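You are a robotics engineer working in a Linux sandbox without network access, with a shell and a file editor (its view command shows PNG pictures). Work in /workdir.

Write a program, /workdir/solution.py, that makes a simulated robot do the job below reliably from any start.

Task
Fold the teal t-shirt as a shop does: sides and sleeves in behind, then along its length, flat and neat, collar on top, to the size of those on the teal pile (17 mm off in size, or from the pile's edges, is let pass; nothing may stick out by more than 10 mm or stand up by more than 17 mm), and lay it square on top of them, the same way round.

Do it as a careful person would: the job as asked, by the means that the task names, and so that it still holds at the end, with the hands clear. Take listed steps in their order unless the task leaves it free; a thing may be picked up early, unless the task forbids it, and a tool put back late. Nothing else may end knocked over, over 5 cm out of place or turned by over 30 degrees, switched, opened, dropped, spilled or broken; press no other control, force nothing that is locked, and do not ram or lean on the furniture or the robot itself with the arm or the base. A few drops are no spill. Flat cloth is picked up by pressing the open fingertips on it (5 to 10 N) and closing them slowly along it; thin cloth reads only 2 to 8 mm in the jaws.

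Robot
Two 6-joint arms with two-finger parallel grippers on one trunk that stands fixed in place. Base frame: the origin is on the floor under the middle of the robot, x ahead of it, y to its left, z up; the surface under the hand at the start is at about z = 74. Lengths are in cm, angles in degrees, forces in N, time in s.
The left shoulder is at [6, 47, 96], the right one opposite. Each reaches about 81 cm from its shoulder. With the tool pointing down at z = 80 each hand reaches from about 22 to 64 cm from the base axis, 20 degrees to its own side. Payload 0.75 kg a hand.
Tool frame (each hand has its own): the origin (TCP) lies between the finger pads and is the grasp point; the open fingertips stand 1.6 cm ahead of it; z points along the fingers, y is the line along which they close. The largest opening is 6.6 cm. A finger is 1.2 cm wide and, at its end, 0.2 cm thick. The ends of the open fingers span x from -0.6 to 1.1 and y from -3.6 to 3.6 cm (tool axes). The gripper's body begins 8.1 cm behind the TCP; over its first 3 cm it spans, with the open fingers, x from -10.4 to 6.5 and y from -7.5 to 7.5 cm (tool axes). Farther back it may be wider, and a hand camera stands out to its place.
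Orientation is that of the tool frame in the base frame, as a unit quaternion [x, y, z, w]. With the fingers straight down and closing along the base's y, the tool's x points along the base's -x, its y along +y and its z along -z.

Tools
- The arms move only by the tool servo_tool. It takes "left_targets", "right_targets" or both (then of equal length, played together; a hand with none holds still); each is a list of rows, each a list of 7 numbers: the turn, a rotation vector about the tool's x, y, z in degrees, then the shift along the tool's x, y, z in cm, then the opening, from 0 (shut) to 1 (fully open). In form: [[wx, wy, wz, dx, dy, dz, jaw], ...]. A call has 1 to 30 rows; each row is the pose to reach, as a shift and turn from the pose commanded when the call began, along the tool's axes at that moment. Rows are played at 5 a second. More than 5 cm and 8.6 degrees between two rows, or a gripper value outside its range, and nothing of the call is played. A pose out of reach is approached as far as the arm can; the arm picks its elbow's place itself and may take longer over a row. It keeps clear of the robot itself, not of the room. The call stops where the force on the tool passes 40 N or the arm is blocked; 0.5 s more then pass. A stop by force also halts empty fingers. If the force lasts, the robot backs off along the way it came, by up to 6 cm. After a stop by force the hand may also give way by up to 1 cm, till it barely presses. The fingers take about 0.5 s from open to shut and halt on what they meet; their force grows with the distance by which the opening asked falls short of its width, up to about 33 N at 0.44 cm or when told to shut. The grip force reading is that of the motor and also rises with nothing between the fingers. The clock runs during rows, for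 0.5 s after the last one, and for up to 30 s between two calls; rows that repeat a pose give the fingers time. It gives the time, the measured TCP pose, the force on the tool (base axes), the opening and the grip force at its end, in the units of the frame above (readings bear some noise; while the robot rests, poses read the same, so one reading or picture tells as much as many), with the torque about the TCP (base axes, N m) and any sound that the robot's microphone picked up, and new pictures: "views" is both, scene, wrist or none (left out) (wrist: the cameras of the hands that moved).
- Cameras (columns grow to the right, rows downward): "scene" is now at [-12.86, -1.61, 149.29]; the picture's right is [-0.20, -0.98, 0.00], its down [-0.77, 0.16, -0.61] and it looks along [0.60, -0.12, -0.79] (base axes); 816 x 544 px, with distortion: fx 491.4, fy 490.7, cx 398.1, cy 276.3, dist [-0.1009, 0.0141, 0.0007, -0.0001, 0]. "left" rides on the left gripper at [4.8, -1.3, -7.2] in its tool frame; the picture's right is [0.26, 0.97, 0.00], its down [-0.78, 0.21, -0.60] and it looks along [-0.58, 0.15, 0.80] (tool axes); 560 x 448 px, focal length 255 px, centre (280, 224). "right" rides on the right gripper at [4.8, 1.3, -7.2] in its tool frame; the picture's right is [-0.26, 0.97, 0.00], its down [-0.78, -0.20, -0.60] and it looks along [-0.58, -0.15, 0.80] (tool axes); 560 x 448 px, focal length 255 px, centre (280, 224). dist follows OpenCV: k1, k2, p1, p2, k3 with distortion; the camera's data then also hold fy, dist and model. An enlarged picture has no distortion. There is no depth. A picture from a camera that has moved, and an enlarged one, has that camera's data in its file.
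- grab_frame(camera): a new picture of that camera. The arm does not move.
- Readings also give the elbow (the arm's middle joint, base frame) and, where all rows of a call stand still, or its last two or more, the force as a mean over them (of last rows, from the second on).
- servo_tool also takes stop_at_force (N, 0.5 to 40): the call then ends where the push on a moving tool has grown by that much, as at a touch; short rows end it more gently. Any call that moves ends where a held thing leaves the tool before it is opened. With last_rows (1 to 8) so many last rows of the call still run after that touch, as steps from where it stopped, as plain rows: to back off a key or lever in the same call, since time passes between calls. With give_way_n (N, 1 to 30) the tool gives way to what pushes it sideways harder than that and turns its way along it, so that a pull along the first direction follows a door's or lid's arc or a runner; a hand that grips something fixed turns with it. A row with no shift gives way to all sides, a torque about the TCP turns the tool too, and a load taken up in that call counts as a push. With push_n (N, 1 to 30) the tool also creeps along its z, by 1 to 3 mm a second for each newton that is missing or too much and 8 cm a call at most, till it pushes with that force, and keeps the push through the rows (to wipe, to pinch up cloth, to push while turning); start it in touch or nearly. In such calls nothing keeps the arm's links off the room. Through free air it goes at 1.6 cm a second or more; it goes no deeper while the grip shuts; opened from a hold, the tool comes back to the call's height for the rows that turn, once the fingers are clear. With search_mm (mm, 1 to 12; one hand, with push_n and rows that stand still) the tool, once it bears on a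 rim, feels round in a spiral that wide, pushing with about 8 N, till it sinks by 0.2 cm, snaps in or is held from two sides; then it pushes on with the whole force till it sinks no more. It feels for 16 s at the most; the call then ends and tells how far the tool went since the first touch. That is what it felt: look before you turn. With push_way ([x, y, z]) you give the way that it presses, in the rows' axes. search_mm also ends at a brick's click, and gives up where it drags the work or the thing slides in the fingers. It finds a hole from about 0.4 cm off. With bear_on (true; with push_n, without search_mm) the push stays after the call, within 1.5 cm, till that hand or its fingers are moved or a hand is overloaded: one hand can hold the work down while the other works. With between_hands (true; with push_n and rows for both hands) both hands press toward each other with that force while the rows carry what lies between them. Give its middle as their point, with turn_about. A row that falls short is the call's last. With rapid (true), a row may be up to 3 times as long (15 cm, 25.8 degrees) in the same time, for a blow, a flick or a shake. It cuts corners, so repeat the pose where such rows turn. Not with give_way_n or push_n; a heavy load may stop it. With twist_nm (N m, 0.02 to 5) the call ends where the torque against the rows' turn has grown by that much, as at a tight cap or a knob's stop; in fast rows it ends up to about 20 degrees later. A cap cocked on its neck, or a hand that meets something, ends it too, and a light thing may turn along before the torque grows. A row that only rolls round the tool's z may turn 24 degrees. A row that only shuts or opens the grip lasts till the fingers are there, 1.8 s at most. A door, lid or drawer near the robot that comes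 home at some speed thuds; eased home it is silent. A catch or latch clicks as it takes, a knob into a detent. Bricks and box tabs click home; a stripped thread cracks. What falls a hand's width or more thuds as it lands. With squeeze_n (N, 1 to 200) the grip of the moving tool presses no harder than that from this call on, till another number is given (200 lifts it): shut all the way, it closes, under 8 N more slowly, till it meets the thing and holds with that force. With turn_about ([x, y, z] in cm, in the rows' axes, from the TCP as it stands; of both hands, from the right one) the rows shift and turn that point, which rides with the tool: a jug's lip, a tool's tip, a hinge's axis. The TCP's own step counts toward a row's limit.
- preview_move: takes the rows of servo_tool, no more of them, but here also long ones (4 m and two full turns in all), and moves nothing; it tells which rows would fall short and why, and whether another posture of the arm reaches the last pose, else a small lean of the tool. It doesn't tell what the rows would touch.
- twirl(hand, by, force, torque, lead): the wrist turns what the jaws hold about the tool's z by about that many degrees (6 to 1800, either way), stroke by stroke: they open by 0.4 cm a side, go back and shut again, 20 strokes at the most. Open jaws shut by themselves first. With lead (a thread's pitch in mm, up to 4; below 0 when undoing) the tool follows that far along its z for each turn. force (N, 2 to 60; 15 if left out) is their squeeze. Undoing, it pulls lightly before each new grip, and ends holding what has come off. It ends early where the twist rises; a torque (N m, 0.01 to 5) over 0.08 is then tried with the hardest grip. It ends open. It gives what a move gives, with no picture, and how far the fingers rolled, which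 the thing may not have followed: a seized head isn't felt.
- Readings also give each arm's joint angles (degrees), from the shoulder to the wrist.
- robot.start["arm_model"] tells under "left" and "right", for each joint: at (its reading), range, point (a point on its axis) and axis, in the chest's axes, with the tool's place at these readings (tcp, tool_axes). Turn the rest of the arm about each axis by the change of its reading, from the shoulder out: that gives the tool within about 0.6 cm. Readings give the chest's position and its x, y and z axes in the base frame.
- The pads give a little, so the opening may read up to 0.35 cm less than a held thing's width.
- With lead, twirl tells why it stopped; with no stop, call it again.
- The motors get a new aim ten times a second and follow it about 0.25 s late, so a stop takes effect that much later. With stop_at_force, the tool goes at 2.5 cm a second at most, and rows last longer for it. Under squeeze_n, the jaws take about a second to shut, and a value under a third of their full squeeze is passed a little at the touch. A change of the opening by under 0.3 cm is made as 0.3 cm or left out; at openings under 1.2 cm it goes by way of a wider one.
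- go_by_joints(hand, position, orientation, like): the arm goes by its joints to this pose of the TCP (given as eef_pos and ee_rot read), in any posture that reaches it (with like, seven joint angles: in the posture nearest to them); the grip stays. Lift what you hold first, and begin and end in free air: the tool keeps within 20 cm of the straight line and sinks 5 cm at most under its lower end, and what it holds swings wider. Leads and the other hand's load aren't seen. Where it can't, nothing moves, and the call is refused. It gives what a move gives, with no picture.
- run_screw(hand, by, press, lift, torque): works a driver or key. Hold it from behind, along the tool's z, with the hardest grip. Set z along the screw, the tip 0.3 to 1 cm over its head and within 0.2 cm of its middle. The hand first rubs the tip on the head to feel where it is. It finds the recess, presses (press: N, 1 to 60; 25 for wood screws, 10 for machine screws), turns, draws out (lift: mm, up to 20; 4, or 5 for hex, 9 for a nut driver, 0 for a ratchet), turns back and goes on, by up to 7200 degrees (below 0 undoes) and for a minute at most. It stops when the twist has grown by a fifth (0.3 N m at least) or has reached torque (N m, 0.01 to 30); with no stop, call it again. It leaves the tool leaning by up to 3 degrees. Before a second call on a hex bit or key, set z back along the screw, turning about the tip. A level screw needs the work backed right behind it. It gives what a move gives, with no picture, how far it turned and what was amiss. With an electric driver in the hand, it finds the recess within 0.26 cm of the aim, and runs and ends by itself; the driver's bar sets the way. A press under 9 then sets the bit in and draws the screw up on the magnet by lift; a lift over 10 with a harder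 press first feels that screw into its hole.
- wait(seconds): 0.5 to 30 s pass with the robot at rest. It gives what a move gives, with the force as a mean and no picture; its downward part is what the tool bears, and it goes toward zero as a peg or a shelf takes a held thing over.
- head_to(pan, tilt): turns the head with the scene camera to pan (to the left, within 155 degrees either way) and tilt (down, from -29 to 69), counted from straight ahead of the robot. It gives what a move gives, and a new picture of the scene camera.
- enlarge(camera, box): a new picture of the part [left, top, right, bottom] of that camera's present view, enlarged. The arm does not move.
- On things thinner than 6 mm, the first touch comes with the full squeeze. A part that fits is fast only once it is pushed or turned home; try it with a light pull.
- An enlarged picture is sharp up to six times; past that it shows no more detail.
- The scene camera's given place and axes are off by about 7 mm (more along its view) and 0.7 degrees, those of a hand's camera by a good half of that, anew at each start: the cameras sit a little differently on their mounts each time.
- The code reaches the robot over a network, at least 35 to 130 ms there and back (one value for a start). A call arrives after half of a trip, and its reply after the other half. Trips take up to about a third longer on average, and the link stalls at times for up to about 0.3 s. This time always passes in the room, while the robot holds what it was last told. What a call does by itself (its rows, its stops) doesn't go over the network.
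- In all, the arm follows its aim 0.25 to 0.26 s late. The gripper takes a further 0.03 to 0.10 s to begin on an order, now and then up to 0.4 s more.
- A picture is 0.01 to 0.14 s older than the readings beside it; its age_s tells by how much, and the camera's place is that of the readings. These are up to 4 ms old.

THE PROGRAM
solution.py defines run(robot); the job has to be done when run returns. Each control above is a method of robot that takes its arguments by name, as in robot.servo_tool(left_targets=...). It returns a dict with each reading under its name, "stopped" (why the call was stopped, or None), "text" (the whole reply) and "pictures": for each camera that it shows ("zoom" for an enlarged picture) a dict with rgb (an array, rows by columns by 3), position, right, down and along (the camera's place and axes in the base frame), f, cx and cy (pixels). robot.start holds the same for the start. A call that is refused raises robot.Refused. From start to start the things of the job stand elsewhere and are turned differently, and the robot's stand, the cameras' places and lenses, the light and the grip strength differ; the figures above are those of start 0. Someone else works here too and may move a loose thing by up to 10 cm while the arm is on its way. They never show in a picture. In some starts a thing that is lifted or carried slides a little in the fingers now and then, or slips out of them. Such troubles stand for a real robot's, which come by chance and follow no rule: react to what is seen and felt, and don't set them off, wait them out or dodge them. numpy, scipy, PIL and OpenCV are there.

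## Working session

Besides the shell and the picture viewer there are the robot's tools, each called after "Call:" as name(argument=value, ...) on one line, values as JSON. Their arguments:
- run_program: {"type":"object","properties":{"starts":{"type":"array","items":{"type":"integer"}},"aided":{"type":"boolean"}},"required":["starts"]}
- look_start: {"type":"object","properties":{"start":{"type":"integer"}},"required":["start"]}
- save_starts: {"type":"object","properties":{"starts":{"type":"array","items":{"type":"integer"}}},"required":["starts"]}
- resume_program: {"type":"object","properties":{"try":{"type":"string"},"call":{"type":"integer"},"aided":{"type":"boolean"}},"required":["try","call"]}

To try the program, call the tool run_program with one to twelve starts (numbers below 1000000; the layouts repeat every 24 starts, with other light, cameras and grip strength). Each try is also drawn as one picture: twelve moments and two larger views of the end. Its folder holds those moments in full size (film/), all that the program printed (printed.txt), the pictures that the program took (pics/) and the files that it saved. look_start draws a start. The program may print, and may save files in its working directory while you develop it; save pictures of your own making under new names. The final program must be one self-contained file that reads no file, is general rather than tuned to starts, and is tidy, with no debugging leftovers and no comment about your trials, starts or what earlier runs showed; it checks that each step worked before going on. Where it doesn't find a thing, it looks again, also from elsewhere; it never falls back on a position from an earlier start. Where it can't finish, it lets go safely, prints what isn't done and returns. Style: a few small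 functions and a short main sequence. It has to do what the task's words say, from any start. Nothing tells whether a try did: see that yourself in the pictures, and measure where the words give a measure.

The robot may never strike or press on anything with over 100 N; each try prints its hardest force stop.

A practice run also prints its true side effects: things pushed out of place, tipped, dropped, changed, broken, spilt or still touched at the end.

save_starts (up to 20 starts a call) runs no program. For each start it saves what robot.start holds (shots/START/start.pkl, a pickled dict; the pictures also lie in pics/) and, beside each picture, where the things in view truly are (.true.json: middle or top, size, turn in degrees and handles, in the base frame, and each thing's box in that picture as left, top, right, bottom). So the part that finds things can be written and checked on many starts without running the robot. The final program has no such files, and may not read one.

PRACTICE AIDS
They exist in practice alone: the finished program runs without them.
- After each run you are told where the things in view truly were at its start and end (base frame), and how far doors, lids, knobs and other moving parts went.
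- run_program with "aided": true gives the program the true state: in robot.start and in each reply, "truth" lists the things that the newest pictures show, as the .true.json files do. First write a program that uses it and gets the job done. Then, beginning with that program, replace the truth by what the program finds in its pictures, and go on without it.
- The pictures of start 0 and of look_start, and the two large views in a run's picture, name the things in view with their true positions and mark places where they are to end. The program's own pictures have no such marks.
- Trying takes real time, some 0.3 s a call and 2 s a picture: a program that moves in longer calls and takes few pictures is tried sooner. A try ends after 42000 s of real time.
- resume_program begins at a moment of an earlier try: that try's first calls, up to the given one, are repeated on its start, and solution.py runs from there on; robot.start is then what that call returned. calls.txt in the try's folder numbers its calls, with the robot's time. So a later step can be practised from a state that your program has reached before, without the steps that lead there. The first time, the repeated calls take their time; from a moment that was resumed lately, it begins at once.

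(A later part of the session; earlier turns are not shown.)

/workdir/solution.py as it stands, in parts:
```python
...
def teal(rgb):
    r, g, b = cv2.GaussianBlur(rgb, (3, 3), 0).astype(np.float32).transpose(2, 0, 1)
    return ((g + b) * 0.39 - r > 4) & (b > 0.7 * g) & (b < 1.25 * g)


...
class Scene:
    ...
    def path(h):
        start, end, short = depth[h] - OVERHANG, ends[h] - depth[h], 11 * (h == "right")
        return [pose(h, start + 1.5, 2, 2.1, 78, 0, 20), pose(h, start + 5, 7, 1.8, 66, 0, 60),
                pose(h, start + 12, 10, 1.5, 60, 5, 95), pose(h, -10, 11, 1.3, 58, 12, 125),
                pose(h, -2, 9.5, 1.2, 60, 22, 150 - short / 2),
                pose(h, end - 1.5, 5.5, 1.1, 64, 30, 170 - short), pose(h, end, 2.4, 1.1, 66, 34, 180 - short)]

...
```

```bash
cd /workdir; sed -n 420,800p solution.py
```

```text
# ------------------------------------------------------------------- shirt

HALF = np.array([(0, -1.0), (2.8, -0.7), (5, 0), (6, -1.1), (14, -3.7), (20, -7.2), (25.2, -10.6), (19.8, -19.3),
                 (16.4, -17.7), (16.3, -43.5), (0, -43.5)])
WIDTH, LENGTH, PILE, LADEN, FRONT = 18.6, 22.4, 4.2, 9.4, 0.031


def along(half, step=0.5):
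    """Evenly spaced points round a shape given by its right half, and its outward normals there."""
    polygon, points, normals = np.vstack([half, half[-2:0:-1] * [-1, 1]]), [], []
    for a, b in zip(polygon, np.roll(polygon, -1, 0)):
        count = max(1, int(norm(b - a) / step))
        points.extend(a + (b - a) * (np.arange(count)[:, None] + 0.5) / count)
        normals.extend([way(angle(b - a) + 90)] * count)
    return np.array(points), np.array(normals)


EDGE, NORMALS = along(HALF)
YOKE, OTHER_YOKE = ((EDGE[:, 1] > -9) & (abs(side * EDGE[:, 0] - 3) < 11) for side in (1, -1))
SLEEVE, OTHER_SLEEVE = ((EDGE[:, 1] > -19.4) & (side * EDGE[:, 0] > 16.5) & (side * NORMALS[:, 0] > 0)
                        for side in (1, -1))
CORNER, HEM = norm(EDGE - HALF[-2]) < 10, EDGE[:, 1] < -29


class Frame:
    """Places on a flat thing: across it to the right, and along it toward its collar."""

    def __init__(self, origin, heading):
        self.origin, self.heading = np.array(origin, float), heading
        self.axes = np.array([way(heading - 90), way(heading)])

    def __call__(self, *place):
        return self.origin + np.squeeze(place) @ self.axes

    def local(self, xy):
        return (xy - self.origin) @ self.axes.T


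def edge_distance(outline):
    """Distance from the outline, negative inside, as a function of places on the table."""
    mask = np.uint8(filled(outline))
    field = (cv2.distanceTransform(1 - mask, cv2.DIST_L2, 5) - cv2.distanceTransform(mask, cv2.DIST_L2, 5)) / SCALE
    return lambda xy: map_coordinates(field, np.moveaxis(to_map(xy), -1, 0)[::-1], order=1, mode="nearest")


def refit(outline, frame, points, normals):
    """The frame moved so that these points of the shape lie on the outline, and which of them then do."""
    distance = edge_distance(outline)

    def gaps(frame):
        place, out = frame(points), 0.5 * normals @ frame.axes
        return np.where(distance(place + out) - distance(place - out) > 0.6, distance(place), 9)

    for slack in (2.5, 1.5, 1.0):
        near = points[np.abs(gaps(frame)) < slack]
        if len(near) > 5:
            start = np.array([*frame.origin, frame.heading])
            best = least_squares(lambda v: np.append(distance(Frame(v[:2], v[2])(near)), 0.1 * (v - start)), start,
                                 loss="soft_l1", f_scale=0.3, diff_step=1e-3).x
            frame = Frame(best[:2], best[2])
    return frame, np.abs(gaps(frame)) < 0.9


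def match(outline, part, guess, shift, spin):
    """The frame near the guess in which this part of the shirt's edge follows the outline, and the share that does."""
    points, normals, distance = EDGE[part], NORMALS[part], edge_distance(outline)
    anchor = points[norm(points - points.mean(0)).argmin()]
    away = norm(outline[::4] - guess(anchor))
    places, best = outline[::4][away < max(shift, away.min() + 1)], (np.inf,)
    for heading in guess.heading + np.arange(-spin, spin + 1, 3):
        frame = Frame((0, 0), heading)
        cost = sum(np.minimum(abs(distance(places[:, None] + frame(points - depth * normals - anchor)) + depth), 1.2)
                   for depth in (0, 1.2)).mean(1)
        if cost.min() < best[0]:
            best = cost.min(), Frame(places[cost.argmin()] - frame(anchor), heading)
    frame, on_edge = refit(outline, best[1], points, normals)
    return frame, on_edge.mean()


def neckline(view, frame):
    """How clearly the seam of the deep neckline, which only the front has, can be followed round the collar."""
    t, r = np.meshgrid(np.linspace(0, 1.15, 23), np.arange(3.4, 7.9, 0.1), indexing="ij")
    pixels = to_map(frame(np.dstack([r * np.sin(t), -1.2 - r * np.cos(t)])))
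    grey = map_coordinates(np.log(cv2.GaussianBlur(view[..., 1:].mean(2), (0, 0), 0.8) + 5), pixels.T[::-1], order=1).T
    dark = np.clip(np.minimum(grey[:, 6:], grey[:, :-6]) - grey[:, 3:-3], -0.08, 0.08)
    best = np.zeros_like(dark[0])
    for ray in dark:
        best = ray + maximum_filter1d(best, 3)
    return best.max() / len(dark)


def rim(local, across):
    """How far a shape reaches forward at these places across it."""
    return np.array([max(local[abs(local[:, 0] - u) < 0.3, 1], default=0) for u in across])


def rectangle(outline, heading=None):
    """The middle of a folded shirt, headed as near to the heading as it lies, or else toward its collar's notch."""
    middle, _, side = cv2.minAreaRect(np.float32(outline))
    if heading is not None:
        return Frame(middle, heading + wrap(side - heading, 90))

    def notch(frame):
        ends = rim(frame.local(outline), np.arange(-7, 7.1, 0.5))
        return min(ends[:9].max(), ends[-9:].max()) - ends[10:19].min()
    return max((Frame(middle, wrap(side + 90 * k)) for k in range(4)), key=notch)


class FlatShirt:
    """How the yoke, the far sleeve and the far hem corner of a spread shirt lie."""

    def __init__(self, view, outline):
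        whole, _ = match(outline, YOKE | SLEEVE, Frame((43, 41), 84), 16, 24)
        self.top, top = match(outline, YOKE, whole, 4, 9)
        self.low, low = match(outline, CORNER, whole, 16, 39)
        self.sleeve, sleeve = match(outline, SLEEVE, self.top, 7, 21)
        corner = self.top.local(self.low(HALF[-2]))
        self.outline, self.face_up = outline, neckline(view, self.top) > FRONT
        self.spread = top > 0.72 and low > 0.72 and norm(corner - HALF[-2]) < 15 and corner[1] < -38.5
        self.neat = (min(top, low, sleeve) > 0.8 and abs(self.low.heading - self.top.heading) < 6.5
                     and corner[1] < -41.9 and area(outline) > 1040 and self.top.local(outline)[:, 0].min() > -12.5)


def breadth(local, side, rows):
    """How far a shape reaches out to one side at these places along it."""
    return rim(local[:, ::-1] * [1, side], rows)


class Strip:
    """The shirt with both sides folded in: its frame, which begins at the collar, and its size."""

    def __init__(self, outline, heading):
        frame = Frame(outline.mean(0), heading)
        for _ in range(2):
            local = frame.local(outline)
            rows = np.arange(local[:, 1].min() + 3.5, local[:, 1].max() - 4)
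            (b, near), (c, far) = (np.polyfit(rows, side * breadth(local, side, rows), 1) for side in (-1, 1))
            frame = Frame(frame((near + far) / 2, 0), frame.heading - np.degrees(np.arctan((b + c) / 2)))
        self.frame = Frame(frame(0, frame.local(outline)[:, 1].max()), frame.heading)
        self.local = local = self.frame.local(outline)
        self.width, self.length = far - near, np.median(rim(-local, np.arange(-6, 7)))
        bulge = abs(local[:, 0]) - self.width / 2 - 0.7 * ((local[:, 0] > 0) & (local[:, 1] > -10))
        self.neat = 17 < self.width < 20.2 and self.length > 41.3 and bulge.max() < 1.6

    def collar_end(self):
        """Points on the outline of the collar end, and their outward normals."""
        points = self.local[::5]
        normals = (np.roll(points, -2, 0) - np.roll(points, 2, 0))[:, ::-1] * [1, -1]
        normals *= np.sign(np.sum(normals * (points - points.mean(0)))) / (norm(normals)[:, None] + 1e-9)
        return points[points[:, 1] > -11], normals[points[:, 1] > -11]


# ------------------------------------------------------------------- scene

class Scene:
    """The arms, the camera, and the shirt and the pile as they were last seen."""

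    def __init__(self, robot, arms):
        self.arms, self.eye, self.height = arms, Eye(robot), PILE
        self.eye.calibrate(arms)
        for view in self.eye.views():
            found = sorted(pieces(teal(view))[:2], key=squareness)
            if len(found) == 2:
                self.shirt, self.pile_outline = found
                self.pile = self.home = rectangle(self.eye.raised(self.pile_outline, PILE / 2))
                return
        raise Trouble("the shirt and the pile cannot be told apart")

    def spot_pile(self, mask, guess, square):
        """Takes note of the pile if it shows whole near the guess."""
        for seen in outlines(mask, 360):
            outline = self.eye.raised(seen, self.height / 2)
            frame = rectangle(outline, guess.heading if self.height > PILE else None)
            if area(outline) < 370 + 35 * self.height and squareness(outline) > square:
                if norm(frame.origin - guess.origin) < 15 or self.height == PILE and squareness(outline) > 0.88:
                    self.pile, self.pile_outline = frame, seen
                    return True
        return False

    def find_pile(self, guess):
        for view in self.eye.views():
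            mask = teal(view)
            if (self.spot_pile(mask, guess, 0.8 if self.height == PILE else 0.68)
                    or self.spot_pile(mask & ~filled(self.shirt, 0.8), guess, 0.75)):
                return self.pile
        raise Trouble("the pile cannot be made out")

    def spot_shirt(self):
        """Takes note of the shirt if it shows beside the pile. The pile's place follows where someone else puts it."""
        for self.view in self.eye.views():
            mask, was = teal(self.view), self.pile
            if not self.arms.holds("right") and self.spot_pile(mask, was, 0.87) and was is self.home:
                self.home = self.pile
            mask &= ~filled(self.pile_outline, 0.7)
            broad = cv2.morphologyEx(np.uint8(mask), cv2.MORPH_OPEN, np.ones((18, 18))) > 0
            for self.shirt in outlines(mask & (broad | ~filled(self.pile_outline, 3)), 120)[:1]:
                return True
        return False

    def look(self, height=0.3):
        """The outline of the shirt beside the pile."""
        need(self.spot_shirt(), "the shirt cannot be seen")
        return self.eye.raised(self.shirt, height)

    def look_at_both(self):
        """The outline of the pile together with the shirt that lies on it."""
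        for self.view in self.eye.views():
            found = outlines(teal(self.view), 300)
            if found:
                self.shirt = min(found, key=lambda outline: norm(outline - self.pile.origin).min())
                return self.eye.raised(self.shirt, 0.6)
        raise Trouble("the shirt cannot be seen")

    def take(self, grip, spots, deeper=1.0, **options):
        """Grips the shirt at each hand's (place, direction); after a miss, deeper and more firmly."""
        for force in (7, 9.5, 12):
            grip(spots, force, **options)
            spots = {h: (xy + deeper * unit(self.shirt.mean(0) - xy), closing)
                     for h, (xy, closing) in spots.items() if not self.arms.holds(h, 0.09)}
            if not spots:
                return
            self.arms.move({h: [self.arms.shifted(h, by * UP, 0.7) for by in (0, 6)] for h in spots})
        raise Trouble("the fingers miss the cloth")

    def take_end(self, hand, score):
        """Pinches across that point of the shirt's outline which scores highest of those in the hand's reach."""
        outline = self.shirt
        within = (norm(outline - SHOULDER[hand][:2]) < 71) & (outline[:, 0] > 25.5)
        need(within.any(), "the cloth is out of reach")
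        end = outline[np.where(within, score, -np.inf).argmax()]
        into = unit(outline[norm(outline - end) < 4.5].mean(0) - end)
        self.take(self.arms.pinch, {hand: (np.maximum(end + 2.6 * into, [26.5, -np.inf]), angle(into) + 90)}, 2.5)


# -------------------------------------------------------------------- pile

ASIDE, STATION, CLEAR = Frame((42, -22), -89), Frame((38.8, -9.2), -89), np.array([44, -33])


def slide(arms, start, goal):
    """Presses the right hand's open fingertips on the bare pile and leads it to the goal; tells how far it got.

    The pile follows a turn of the wrist only while it slides, so a short way gets loops."""
    spin, gap, toward = goal.heading - start.heading, goal.origin - start.origin, angle(CLEAR - start.origin)
    far = max(start, goal, key=lambda frame: norm(frame.origin - SHOULDER["right"][:2]))
    inside = SHOULDER["right"][:2] - far.origin
    spot = far.local(far.origin + np.clip(norm(inside) - 54, 0, 6) * unit(inside))
    yaw = bearing("right", start.origin + gap / 2) - spin / 2
    loops = np.ceil(max(0, abs(spin) / 2 - norm(gap)) / 25)

    def frame(t):
        bulge = 4 * (way(toward) - way(toward + 360 * loops * t))
        return Frame(start.origin + t * gap + bulge, start.heading + t * spin)

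    def waypoint(t, lag):
        return at(frame(t)(spot), PILE) + lag, tool(yaw + t * spin), 1.0

    arms.press({"right": (*within_reach("right", *waypoint(0, 0)[:2]), 1.0)}, 11)
    lag = arms.aim["right"][0] - waypoint(0, 0)[0]
    stages = int(np.ceil((norm(gap) + 25 * loops + abs(spin) / 8) / 8))
    for stage in range(stages):
        lag -= 0.5 * np.clip(11 - arms.reply["right_ft_force"][2], -8, 8) * give("right", arms.aim["right"][0], UP)
        if not arms.move({"right": [waypoint((stage + k / 4) / stages, lag) for k in (1, 2, 3, 4)]}, step=2.6):
            break
    arms.move({"right": [arms.shifted("right", by * UP) for by in (2, 7)]})
    arms.park("right")
    return frame((stage + 1) / stages)


def slide_pile(scene, goal, cm, degrees):
    """Slides the bare pile to within so much of the goal."""
    for left in range(6, -1, -1):
        pile = scene.find_pile(scene.pile)
        gap, spin = goal.origin - pile.origin, wrap(goal.heading - pile.heading)
        if norm(gap) < cm and abs(spin) < degrees:
            return
        need(left, "the pile does not slide")
        spin *= 1.15 * (abs(spin) > degrees / 2)
        scene.pile = slide(scene.arms, pile, Frame(goal.origin + 0.3 * unit(gap), pile.heading + spin))


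PUSHES = np.array([(hand, face, ahead, curve) for hand in (-1, 1) for face in (0, 90, 180, 270)
                   for ahead in (2.5, 4, 6, 8, 10, 12, 15, 18, 22) for curve in (-2.7, -2.2, -1.1, 0, 1.1, 2.2, 2.7)
                   if face % 180 or abs(curve) < 2.5]).T


def pushed(middle, heading, push, t, back=0.0):
    """The pile's middle and heading part way through a push, and the fingertips' place; places are complex numbers.

    A push is the hand's side, the direction on the pile, the length, and the turn for each centimetre."""
    _, face, ahead, curve = push
    depth = np.where(face % 180, WIDTH, LENGTH) / 2 + 0.4 - 0.8 * np.cos(np.radians(face))
    lever = np.where(face % 180, 1.75, 2.15) * curve
    half_way, now = (np.exp(1j * np.radians(heading + face + k * t * ahead * curve)) for k in (0.5, 1))
    middle = middle + t * ahead * half_way
    return middle, heading + t * ahead * curve, middle - now * (depth + back + 1j * lever)


def possible(middle, heading):
    """Which pushes keep the pile on the free table, and let the hand lean away from the shirt on it."""
    fine = True
    for t, back in ((0, 3), (0, 0), (0.5, 0), (1, 0)):
        there, turned, tips = pushed(middle, heading, PUSHES, t, back)
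        toward, axis = np.exp(1j * np.radians(turned + PUSHES[1])), np.exp(1j * np.radians(turned))
        out = (tips - 6 - 47j * PUSHES[0]) / toward
        wrist = out - np.clip(out.real, 4 - 2 * back, 11) - 1j * np.clip(out.imag, -4.2, 4.2)
        fine &= (abs(wrist) < REACH - 0.4) & (tips.real > 26.5 + (3 - back) * np.maximum(toward.real, 0))
        fine &= (there.real - 11.4 * abs(axis.real) - 9.4 * abs(axis.imag) > 23.5) & (there.imag > -48) | (t == 0)
    return fine


def plan_push(pile, goal):
    """The first of the fewest pushes that bring the pile near the goal, if any do.

    It aims a little toward the clear middle, where the pile can be pushed from every side."""
    aim = complex(*goal.origin + min(0.16 * norm(CLEAR - goal.origin), 1.8) * unit(CLEAR - goal.origin))

    def cost(middle, heading):
        return np.maximum(abs(middle - aim), 1) + 0.25 * np.maximum(abs(heading - goal.heading) - 11, 0)

    middle, heading, first = np.array([complex(*pile.origin)]), np.array([pile.heading]), None
    best = cost(middle, heading)[0] - 0.3, None
    for count in range(5):
        origin, choice = np.nonzero(possible(middle[:, None], heading[:, None]))
        middle, heading, _ = pushed(middle[origin], heading[origin], PUSHES[:, choice], 1)
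        first, costs = first[origin] if count else choice, cost(middle, heading) + 2.2 * count
        order = np.argsort(costs)
        cells = np.round(np.c_[middle.real / 3, middle.imag / 3, heading / 12][order]) @ [1e4, 1e2, 1]
        keep = order[np.sort(np.unique(cells, return_index=True)[1])[:400]]
        if len(keep) and costs[keep[0]] < best[0]:
            best = costs[keep[0]], PUSHES[:, first[keep[0]]]
        middle, heading, first = middle[keep], heading[keep], first[keep]
    return best[1]


def pushing_pose(hand, xy, toward, facing):
    """A waypoint for a push low on the pile: both fingertips square to it, the wrist well behind them."""
    best = np.clip(3 * (xy[0] - 26) / max(way(toward)[0], 0.1), 0, 18)
    lean, roll = (a.ravel() for a in np.meshgrid(np.arange(-36, 37, 2), np.arange(-24, 25)))
    wrist = xy + (HAND + TIP) * np.sin(np.radians(np.c_[-lean, roll * way(lean)[0]])) @ [way(toward), way(toward + 90)]
    short = np.maximum(norm(wrist - SHOULDER[hand][:2]) - REACH + 0.4, 0)
    k = np.argmin(abs(lean - best) + 12 * np.maximum(min(best, 10) - lean, 0) + 3 * abs(roll) + 100 * short)
    R = tilted(tilted(tool(toward + facing), toward + 180, lean[k]), toward + 90, roll[k])
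    height = np.interp(norm(xy - SHOULDER[hand][:2]), (30, 50), (1.0, 0.1))
    return at(xy, height + 2.8 * abs(R[2, 1]) + 0.6 * abs(R[2, 0])), R, 0.85


def push_pile(arms, pile, push):
    """Makes the push with open fingers, and tells where the pile should then lie."""
    hand = "left" if push[0] > 0 else "right"
    stages = [pushed(complex(*pile.origin), pile.heading, push, t, back)
              for t, back in ((0, 3.5), (0, 1.5), *((t, 0) for t in np.linspace(0, 1, 6)), (1, 2.5))]
    tips = [(np.array([tip.real, tip.imag]), heading + push[1]) for _, heading, tip in stages]
    facing = 180 * (abs(wrap(tips[5][1] - bearing(hand, tips[5][0]))) > 90)
    path = [pushing_pose(hand, xy, toward, facing) for xy, toward in tips]
    p, R, jaw = path[0]
    arms.move({hand: [(p + 18 * UP, R, jaw), (p + 10 * UP, R, jaw)]}, step=FAST)
    whole = arms.move({hand: path[:2]}, step=3) and arms.move({hand: path[2:-1]}, step=2.6)
    arms.move({hand: [path[-1] if whole else arms.shifted(hand, 0)]})
    arms.park(hand)
    middle, heading, _ = stages[-1 if whole else 4]
    return Frame((middle.real, middle.imag), heading)


def push_pile_home(scene):
    """Pushes the pile back to its place by its sides, so that the shirt on it is not touched."""
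    for left in range(12, -1, -1):
        pile, home = scene.find_pile(scene.pile), scene.home
        off = max(norm(pile.origin - home.origin) / 2.8, abs(pile.heading - home.heading) / 18)
        push = plan_push(pile, home) if off > 1 and left else None
        if push is None:
            return need(off < 1.5, "the pile is not back in its place")
        scene.pile = push_pile(scene.arms, pile, push)


# --------------------------------------------------------------- spreading

RIGHT_END, LEFT_END, PATIENCE = (31, 10), (52, 50), 1200


def let_go(arms):
```

```bash
cd /workdir; sed -n 800,1140p solution.py
```

```text
def let_go(arms):
    """Clears the hands away; the last one to hold the shirt puts it down on the table."""
    for hand in sorted(("right", "left"), key=arms.holds):
        xy = (42, 28) if hand == "left" else (38, 12)
        if list(filter(arms.holds, SIDE)) == [hand] and arms.aim[hand][0][2] > TABLE + 10:
            arms.move({hand: [(at(xy, 9), tool(bearing(hand, xy)), 0)]})
        if norm(arms.place(hand) - PARK[hand][:2]) > 5:
            arms.release(hand)


def drag(arms, start, end):
    """Lets the shirt hang from the left hand over the start and lays it out from there to the end."""
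    top = at(start, 54), tool(bearing("left", start), 45), 0
    low = end - 8 * unit(np.subtract(end, start))
    arms.carry({"left": [arms.shifted("left", 12 * UP), top, top]})
    arms.carry({"left": [(at(low, 6), tool(bearing("left", low), 10), 0),
                         (at(end, 2.5), tool(bearing("left", end)), 0)]})


def lay(arms, top, end, span, heights, shake=True):
    """Lets the shirt hang taut between both hands and lays it down toward the robot, its other face up.

    Top and end are the right hand's x and y, and the direction to the left hand.
    The shirt hangs at the first of the heights, and the laying begins at the second."""
    top, end = np.array(top, float), np.array(end, float)
    yaw = {h: arms.yaw(h) - angle(arms.place("left") - arms.place("right")) for h in SIDE}

    def pose(hand, t, z):
        *right, line = top + t * (end - top)
        xy = right + span * way(line) * (hand == "left")
        return at(xy, z), upright(hand, xy, yaw[hand] + line, line + 90, 18), 0

    arms.carry({h: [arms.shifted(h, 10 * UP)] + 2 * [pose(h, 0, heights[0])] for h in SIDE})
    if shake:
        arms.carry({h: [arms.shifted(h, z * UP) for z in 2 * (-9, -9, 1, 1) + (0,)] for h in SIDE}, 14)
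    arms.carry({h: [pose(h, t, z) for t, z in ((0.04, heights[1]), (0.86, 4.5), (1, 1.5))] for h in SIDE}, 3.6)


def draw_out(scene):
    """Draws the shirt out on the table, with what the left hand holds toward the right, and lets go."""
    drag(scene.arms, (62, 50), RIGHT_END)
    scene.arms.release("left")


def take_tail(scene):
    """Takes the end that trailed when the shirt was drawn out."""
    scene.take_end("left", norm(scene.look() - RIGHT_END))


def far_corner(outline, toward):
    """A score for the corner that stands out farthest in a direction."""
    sharp = norm(outline - uniform_filter1d(outline, 8 * SCALE, axis=0, mode="wrap"))
    return outline @ way(toward) + 7 * sharp - 30 * (outline[:, 0] < outline[:, 0].mean() + 3)


def hem_corner(outline, guess):
    """A score for a hem corner of a shirt that was laid down by the wrong two ends; the guess is a direction."""
    if match(outline, OTHER_YOKE | OTHER_SLEEVE, Frame((48, 13), -41), 11, 15)[1] > 0.85:
        return outline @ way(120)
    if match(outline, HEM, Frame((15.5, 23), 180), 10, 12)[1] > 0.78 and area(outline) > 880:
        return far_corner(outline, 35)
    return far_corner(outline, guess) if abs(guess) < 90 else outline @ way(guess)


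def take_sleeve(scene):
    """Takes with the left hand what is most likely a sleeve, once the pile is out of the way."""
    crowded = scene.pile is scene.home or norm(scene.pile.origin - ASIDE.origin) > 6
    if scene.height > PILE or not scene.spot_shirt():
        scene.height = PILE
        scene.take(scene.arms.pinch, {"left": (scene.pile(-2, -7), 0)}, floor=PILE + 0.6)
    elif area(scene.shirt) > 560 and not crowded:
        return scene.take_end("left", far_corner(scene.shirt, 25))
    else:
        scene.take_end("left", -norm(scene.shirt - SHOULDER["left"][:2]))
    draw_out(scene)
    scene.look()
    slide_pile(scene, ASIDE, 2.5, 8)
    take_tail(scene)


def take_other_end(scene):
    """Lays the shirt out from the left hand; the right takes its tail if it is as long as from sleeve to hem corner."""
    drag(scene.arms, (33, -3), LEFT_END)
    length = norm(scene.look() - LEFT_END)
    if length.max() > 45:
        scene.take_end("right", length)
    return scene.arms.holds("right")


def lay_slantwise(scene):
    """Lays the shirt down by its two ends; gives its yoke if they were a sleeve and the opposite hem corner."""
    arms = scene.arms
    lay(arms, (62, -1, 90), (29, 0, 86), np.clip(49.5, arms.apart() + 1.5, arms.apart() + 4), (44, 36))
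    arms.release("left")
    yoke, share = match(scene.look(), YOKE | SLEEVE, Frame((50, 37), 41), 11, 12)
    return yoke if share > 0.86 and yoke.heading > 30 else None


def turn_over(scene, yoke, hem=None):
    """Takes the shirt by its far shoulder and, unless that is held, the hem corner; lays it on its other face."""
    arms, spots = scene.arms, {"left": (yoke(12, -4.8), yoke.heading - 90)}
    scene.take(arms.pinch, dict(spots, right=(hem(14.3, -41.5), hem.heading - 90)) if hem else spots)
    lay(arms, (65, -3, 73), (27.5, 2, 81), np.clip(38.3, arms.apart() + 0.5, arms.apart() + 5), (42, 39))
    arms.release(*SIDE)


def spread(scene):
    """Hangs the shirt by one end after another till it opens, and lays it flat with its collar to the left."""
    take_sleeve(scene)
    for guess in cycle((-110, -110, 25, -110, 130)):
        yoke = take_other_end(scene) and lay_slantwise(scene)
        if yoke:
            return turn_over(scene, yoke)
        need(scene.arms.reply["time"] < PATIENCE, "the shirt does not open")
        let_go(scene.arms)
        scene.take_end("left", hem_corner(scene.look(), guess))
        draw_out(scene)
        take_tail(scene)


# ----------------------------------------------------------------- folding

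def fold_over(arms, goals, toward, lean, floor):
    """Carries what each hand holds over an arch to its (place, spin, height of the arch)."""
    paths = {h: [] for h in goals}
    for h, (goal, spin, arch) in goals.items():
        for degrees in (40, 90, 135, 180):
            t = (1 - way(degrees)[0]) / 2
            xy = arms.place(h) + (goal - arms.place(h)) * t
            height = max(2.5 * (degrees < 90), arch * way(degrees)[1] + (floor + 0.6) * t)
            paths[h].append((at(xy, height), upright(h, xy, arms.yaw(h) + spin * t, toward, lean * t), 0))
    arms.carry(paths, 2.8)
    arms.settle(*goals)


def fold_first_side(scene, shirt):
    """Hangs the shirt by the line of its fold, so that the side falls in behind, and lays it face down."""
    arms, top, low, span = scene.arms, shirt.top, shirt.low, 39.3
    scene.take(arms.gather, {"right": (low(13.5, -41.6), low.heading - 90)})
    scene.take(arms.pinch, {"left": (top(8.9, -3.9), top.heading - 90)})
    lay(arms, (64.5, 0, 74), (26, -2, 78.5), span, (41, 36), shake=False)
    skew = wrap(arms.closing["right"] - low.heading + 90)
    fold_over(arms, {"right": (arms.place("left") - span * way(93.5), 2 * skew, 4.5)}, 0, 10, 0.6)
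    arms.release(*SIDE, toward={"left": 180, "right": 0})


def fold_second_side(scene, shirt):
    """Folds the far hem corner and sleeve over a line that lies the pile's width from the first fold."""
    arms, low, sleeve = scene.arms, shirt.low, shirt.sleeve
    body, rows = Frame(shirt.top.origin, angle(shirt.top.origin - low(0, -43.5))), np.arange(-40, -7)
    first = np.polyfit(rows, -breadth(body.local(shirt.outline), -1, rows), 1)
    shoulder, hem = (body(max(np.polyval(first, v) + WIDTH - 0.8, least), v) for v, least in ((-8, 8.3), (-40, 7)))
    line = Frame(shoulder, angle(shoulder - hem))
    scene.take(arms.gather, {"right": (low(14, -41.6), low.heading - 90),
                             "left": (sleeve(22.2, -11.5), line.heading - 90)})
    goals = {}
    for h, beyond in (("left", 0.7), ("right", -0.5)):
        u, v = line.local(arms.place(h))
        spin = np.clip(2 * wrap(line.heading - 90 - arms.closing[h]), -90, 90)
        goals[h] = line(-u - beyond, v), spin, min(u + 1, 7.5)
    fold_over(arms, goals, line.heading + 90, 25, 1.0)
    arms.release(*SIDE, toward=dict.fromkeys(SIDE, line.heading + 90))
    return line.heading


def fold_sides(scene):
    """Folds both sides and sleeves in behind. A shirt that lies face down, or is badly folded, is turned over first."""
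    folded = False
    for left in range(6, -1, -1):
        outline = scene.look()
        shirt = FlatShirt(scene.view, outline)
        need(shirt.spread, "the shirt does not lie flat")
        if folded and shirt.neat and not shirt.face_up:
            break
        need(left, "the first side is not folded neatly")
        folded = shirt.face_up
        if folded:
            fold_first_side(scene, shirt)
        else:
            turn_over(scene, shirt.top, shirt.low)
    heading = fold_second_side(scene, shirt)
    strip = Strip(scene.look(0.6), heading)
    need(strip.neat, "the second side is not folded neatly")
    return strip


# ----------------------------------------------------------- onto the pile

OVERHANG = 36.4


def line_up(scene, strip):
    """Slides the strip under open fingertips into line with the station, and the pile up to its hem."""
    arms, start = scene.arms, strip.frame
    goal, poses, paths = Frame(STATION(0.3, -17 - strip.length), STATION.heading + 180), {}, {}
    spots = {"left": (0, -3.6), "right": (0, 5 - strip.length)}
    for h, spot in spots.items():
        farthest = max(start(spot), goal(spot), key=lambda xy: norm(xy - SHOULDER[h][:2]))
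        R, _ = pinch_pose(h, farthest, start.heading - 90)
        poses[h] = at(start(spot), 0.25 + 1.1 * norm(R[:2, 2])), R, 0.5
    arms.press(poses, 7)
    for h, spot in spots.items():
        by = np.append(goal(spot) - start(spot), 0)
        lag = give(h, poses[h][0], 5 * unit(by)) + np.append(0.2 * SIDE[h] * way(goal.heading), 0)
        R = turn(UP, goal.heading - start.heading) @ poses[h][1]
        paths[h] = [(arms.aim[h][0] + by + then, R, 0.5) for then in (lag, 2 * UP, 7 * UP)]
    arms.move({h: path[:1] for h, path in paths.items()}, step=2)
    arms.move({h: path[1:] for h, path in paths.items()})
    arms.park(*SIDE)
    strip = Strip(scene.look(0.6), goal.heading)
    need(strip.length > 40.5 and norm(strip.frame.origin - goal.origin) < 4, "the shirt does not slide")
    slide_pile(scene, STATION, 1.2, 3.5)
    return strip


def take_edges(scene, frame, spots, leans, floor):
    """Gathers both side edges of the strip, each at its hand's (distance from the middle, place along it)."""
    spots = {h: (frame(SIDE[h] * (u - 2.7), v), frame.heading - 90 * SIDE[h]) for h, (u, v) in spots.items()}
    scene.take(scene.arms.gather, spots, tilt=-1, floor=floor, facing=-90, leans=leans)


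def draw_hem_onto_pile(scene, strip):
    """Draws the hem end so far onto the pile that the rest, folded over, will just cover it."""
    arms, pile, frame, back = scene.arms, scene.pile, strip.frame, scene.pile.heading + 180
    edge = {h: np.median(breadth(strip.local, side, np.arange(2, 6) - strip.length)) for h, side in SIDE.items()}
    take_edges(scene, frame, {h: (edge[h], 2.6 - strip.length) for h in SIDE}, dict.fromkeys(SIDE, 16), 0)
    held, end = {h: arms.aim[h][1] for h in SIDE}, strip.length - OVERHANG - 2.6

    def paths(*stops):
        return {h: [(at(Frame(xy, heading)(side * (edge[h] - 1.9), 0), PILE + height),
                     tilted(turn(UP, wrap(heading - frame.heading)) @ held[h], heading - 90 * side, 10), 0)
                    for xy, heading, height in stops] for h, side in SIDE.items()}

    arms.carry(paths((frame(0, 0.6 - strip.length), frame.heading, 5), (pile(0, -11), back, 6),
                     (pile(0, end - 8), back, 4.5)), 2.6)
    tail, rows = Frame(pile.origin, back).local(scene.look_at_both()), np.arange(25, 34)
    off = np.median(breadth(tail, 1, rows) - breadth(tail, -1, rows)) / 2
    back += np.clip(np.degrees(off / (21 + end)), -6, 6)
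    arms.carry(paths((pile(0, end - 4.5), back, 3.2), (pile(0, end), back, 1.6)), 2.2)
    arms.settle(*SIDE)
    arms.release(*SIDE, toward={h: back - 90 * side for h, side in SIDE.items()})


def side_hold(out, side, pitch, roll):
    """A hand at the side edge of a strip: fingers pitched down and inward, and rolled as the held end turns over."""
    return tilted(tool(out - 90), out, 90 - pitch) @ turn(UP, -side * roll)


def fold_collar_over(scene, strip):
    """Takes both shoulders and folds the collar half over the hem half, face up."""
    arms, pile, back, half = scene.arms, scene.pile, scene.pile.heading + 180, strip.width / 2 - 0.15
    outline = scene.look_at_both()
    local = Frame(pile.origin, back).local(outline)
    yoke, share = refit(outline, Frame(pile(0, -rim(local, np.arange(-7, 8)).max()), back), *strip.collar_end())
    need(share.mean() > 0.7 and norm(pile.local(yoke.origin) + [0, OVERHANG]) < 4.5, "the hem is not on the pile")
    depths, ends = np.arange(6.25, 9.1, 0.25), {"left": 12.5, "right": 11.9}
    far = {"left": [norm(pile(1.2 - half, ends["left"] - v) - SHOULDER["left"][:2]) > 74.4 for v in depths[:-1]],
           "right": [norm(yoke(-half, -v) - SHOULDER["right"][:2]) > 71.3 for v in depths[:-1]]}
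    depth = {h: depths[sum(far[h])] for h in SIDE}
    take_edges(scene, yoke, {h: (half, -depth[h]) for h in SIDE}, {"left": 0, "right": 26}, 0.2)

    def pose(h, ahead, height, inset, pitch, lean, roll):
        side = SIDE[h]
        R = tilted(side_hold(back - 90 * side, side, pitch + lean / 2 * (side > 0), roll), back, lean * (side < 0))
        return at(pile(side * (inset - half), ahead), PILE + height), R, 0

    def path(h):
        start, end, short = depth[h] - OVERHANG, ends[h] - depth[h], 11 * (h == "right")
        return [pose(h, start + 1.5, 2, 2.1, 78, 0, 20), pose(h, start + 5, 7, 1.8, 66, 0, 60),
                pose(h, start + 12, 10, 1.5, 60, 5, 95), pose(h, -10, 11, 1.3, 58, 12, 125),
                pose(h, -2, 9.5, 1.2, 60, 22, 150 - short / 2),
                pose(h, end - 1.5, 5.5, 1.1, 64, 30, 170 - short), pose(h, end, 2.4, 1.1, 66, 34, 180 - short)]

    arms.carry({h: path(h) for h in SIDE}, 2.5)
    scene.height = LADEN
    arms.settle(*SIDE)
    arms.release(*SIDE, toward={h: back - 90 * side for h, side in SIDE.items()}, stroke=2.6)


def pat_flat(scene):
    """Presses flat the corners of the fold and the places where the sleeves lie."""
    arms, pile = scene.arms, scene.pile
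    for spot in ((7, -9.3), (-7, -9.3), (-5.5, -3.5), (6, -3.5), (-6, 2)):
        R, _ = pinch_pose("right", pile(spot), pile.heading - 90)
        arms.press({"right": (at(pile(spot), PILE + 1.2), R, 0.4)}, 9)
        arms.move({"right": [arms.shifted("right", 6 * UP)]})
    arms.park("right")


def check_result(scene):
    """Makes sure that the shirt covers the pile, collar over collar, with nothing hanging out."""
    eye, pile = scene.eye, scene.pile
    low, high = pile.local(scene.look_at_both()), pile.local(eye.raised(scene.shirt, 6.3))
    collar = max(neckline(scene.view, lambda p: eye.raised(pile(p * [side, 1] + [u, high[:, 1].max() - 0.3]), -6.2))
                 for side in (-1, 1) for u in np.arange(-1.5, 1.6, 0.5))
    need(low[:, 0].max() - high[:, 0].min() < 22 and np.ptp(high[:, 1]) < 25.5, "the shirt sticks out over the pile")
    need(collar > FRONT, "its collar does not lie over those of the pile")


# -------------------------------------------------------------------- main

def fold_shirt(scene):
    """Tries from the start till the shirt lies folded on the pile; tells whether it does."""
    for _ in range(20):
        try:
            spread(scene)
            strip = line_up(scene, fold_sides(scene))
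            draw_hem_onto_pile(scene, strip)
            fold_collar_over(scene, strip)
            pat_flat(scene)
            check_result(scene)
            return True
        except (Trouble, scene.arms.robot.Refused) as trouble:
            print(f"Letting go: {trouble}.")
            let_go(scene.arms)
        if scene.arms.reply["time"] > PATIENCE:
            break
    return False


def run(robot):
    arms = Arms(robot)
    try:
        arms.park(*SIDE)
        scene = Scene(robot, arms)
        print("The shirt lies folded on the pile." if fold_shirt(scene) else "Not done: the shirt is not folded.")
        if scene.height > PILE:
            push_pile_home(scene)
        else:
            slide_pile(scene, scene.home, 2.5, 17)
    except (Trouble, robot.Refused) as trouble:
        let_go(arms)
        print(f"Not done: {trouble}.")
```

```bash
cd /workdir; python3 -c "
from PIL import Image
import glob,json
im=Image.open('runs/037_start133/film.png'); print(im.size)
for f in sorted(glob.glob('runs/037_start133/film/*'))[-2:]: print(f, Image.open(f).size)
for f in sorted(glob.glob('runs/037_start133/pics/*.png'))[-6:]: print(f, Image.open(f).size, open(f[:-3]+'json').read()[:600])
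"; tail -40 runs/037_start133/calls.txt | cut -c1-160; cat runs/037_start133/printed.txt
```

```text
(1280, 1000)
runs/037_start133/film/10_300s.png (640, 400)
runs/037_start133/film/11_347s.png (640, 400)
runs/037_start133/pics/177_zoom.png (816, 542) {"position": [-12.47, 0.0, 149.59], "right": [0.0001, -1.0, 0.0], "down": [-0.7659, -0.0001, -0.643], "along": [0.643, 0.0001, -0.7659], "f": 524.6, "cx": 411.4, "cy": 260.6, "age_s": 0.123}
runs/037_start133/pics/215_zoom.png (816, 542) {"position": [-12.47, 0.0, 149.59], "right": [0.0001, -1.0, 0.0], "down": [-0.7659, -0.0001, -0.643], "along": [0.643, 0.0001, -0.7659], "f": 524.6, "cx": 411.4, "cy": 260.6, "age_s": 0.107}
runs/037_start133/pics/216_zoom.png (816, 542) {"position": [-12.47, 0.0, 149.59], "right": [0.0001, -1.0, 0.0], "down": [-0.7659, -0.0001, -0.643], "along": [0.643, 0.0001, -0.7659], "f": 524.6, "cx": 411.4, "cy": 260.6, "age_s": 0.108}
runs/037_start133/pics/223_zoom.png (816, 542) {"position": [-12.47, 0.0, 149.59], "right": [0.0002, -1.0, 0.0], "down": [-0.7659, -0.0001, -0.643], "along": [0.643, 0.0001, -0.7659], "f": 524.6, "cx": 411.4, "cy": 260.6, "age_s": 0.111}
runs/037_start133/pics/230_zoom.png (816, 542) {"position": [-12.47, 0.0, 149.59], "right": [0.0001, -1.0, 0.0], "down": [-0.7659, -0.0001, -0.643], "along": [0.643, 0.0001, -0.7659], "f": 524.6, "cx": 411.4, "cy": 260.6, "age_s": 0.122}
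runs/037_start133/pics/236_zoom.png (816, 542) {"position": [-12.47, 0.0, 149.59], "right": [0.0001, -1.0, 0.0], "down": [-0.7659, -0.0001, -0.643], "along": [0.643, 0.0001, -0.7659], "f": 524.6, "cx": 411.4, "cy": 260.6, "age_s": 0.117}
161 290.6 s servo_tool
162 291.8 s servo_tool
163 292.8 s servo_tool
164 293.5 s servo_tool
165 294.5 s servo_tool
166 295.7 s servo_tool
167 296.9 s servo_tool
168 298.1 s servo_tool
169 299.1 s servo_tool
170 300.5 s servo_tool
171 301.7 s servo_tool
172 302.7 s servo_tool
173 303.5 s servo_tool
174 304.4 s servo_tool
175 305.9 s servo_tool
176 307.1 s servo_tool
177 308.0 s servo_tool
178 308.8 s servo_tool
179 309.8 s servo_tool
180 312.4 s servo_tool
181 312.5 s enlarge
182 313.0 s enlarge
183 316.1 s servo_tool
184 317.7 s servo_tool
185 320.5 s servo_tool
186 321.3 s servo_tool
187 324.6 s servo_tool
188 324.8 s enlarge
189 327.9 s servo_tool
190 329.5 s servo_tool
191 332.3 s servo_tool
192 333.1 s servo_tool
193 336.5 s servo_tool
194 336.6 s enlarge
195 339.0 s servo_tool
196 340.6 s servo_tool
197 343.4 s servo_tool
198 344.3 s servo_tool
199 347.0 s servo_tool
200 347.1 s enlarge
The shirt lies folded on the pile.
```

```bash
cd /workdir; cat > dev/ends.py <<'EOF'
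"""crops of the last zoom of each try, enlarged"""
import sys, glob, json, numpy as np, cv2
sys.path.insert(0,'/workdir')
import solution as S
run=sys.argv[1]; idx=int(sys.argv[2]); starts=sys.argv[3:]
tiles=[]
for s in starts:
    fs=sorted(glob.glob(f'runs/{run}_start{s}/pics/*_zoom.png'))
    f=fs[idx]
    rgb=cv2.imread(f)[...,::-1].copy()
    m=S.teal(rgb).astype(np.uint8)
    m=cv2.morphologyEx(m,cv2.MORPH_OPEN,np.ones((5,5)))
    c=max(cv2.findContours(m,cv2.RETR_EXTERNAL,cv2.CHAIN_APPROX_NONE)[0],key=cv2.contourArea)
    x,y,w,h=cv2.boundingRect(c)
    cx,cy=x+w/2,y+h/2
    M=np.array([[3,0,-3*cx+300],[0,3,-3*cy+250]],float)
    t=cv2.warpAffine(rgb,M,(600,500),flags=cv2.INTER_CUBIC)
    t=np.clip(t.astype(float)*1.25,0,255).astype(np.uint8)
    cv2.putText(t,f'{s} {f[-12:-9]}',(5,20),0,0.7,(255,0,0),2)
    tiles.append(t)
while len(tiles)%3: tiles.append(np.zeros_like(tiles[0]))
im=np.vstack([np.hstack(tiles[i:i+3]) for i in range(0,len(tiles),3)])
cv2.imwrite('tmp/a.png',im[...,::-1])
EOF
python3 dev/ends.py 037 -1 132 133 134 135 136 137; cp tmp/a.png tmp/e1.png; python3 dev/ends.py 037 -1 138 139 141 142 143; cp tmp/a.png tmp/e2.png
```

```text
(no output)
```

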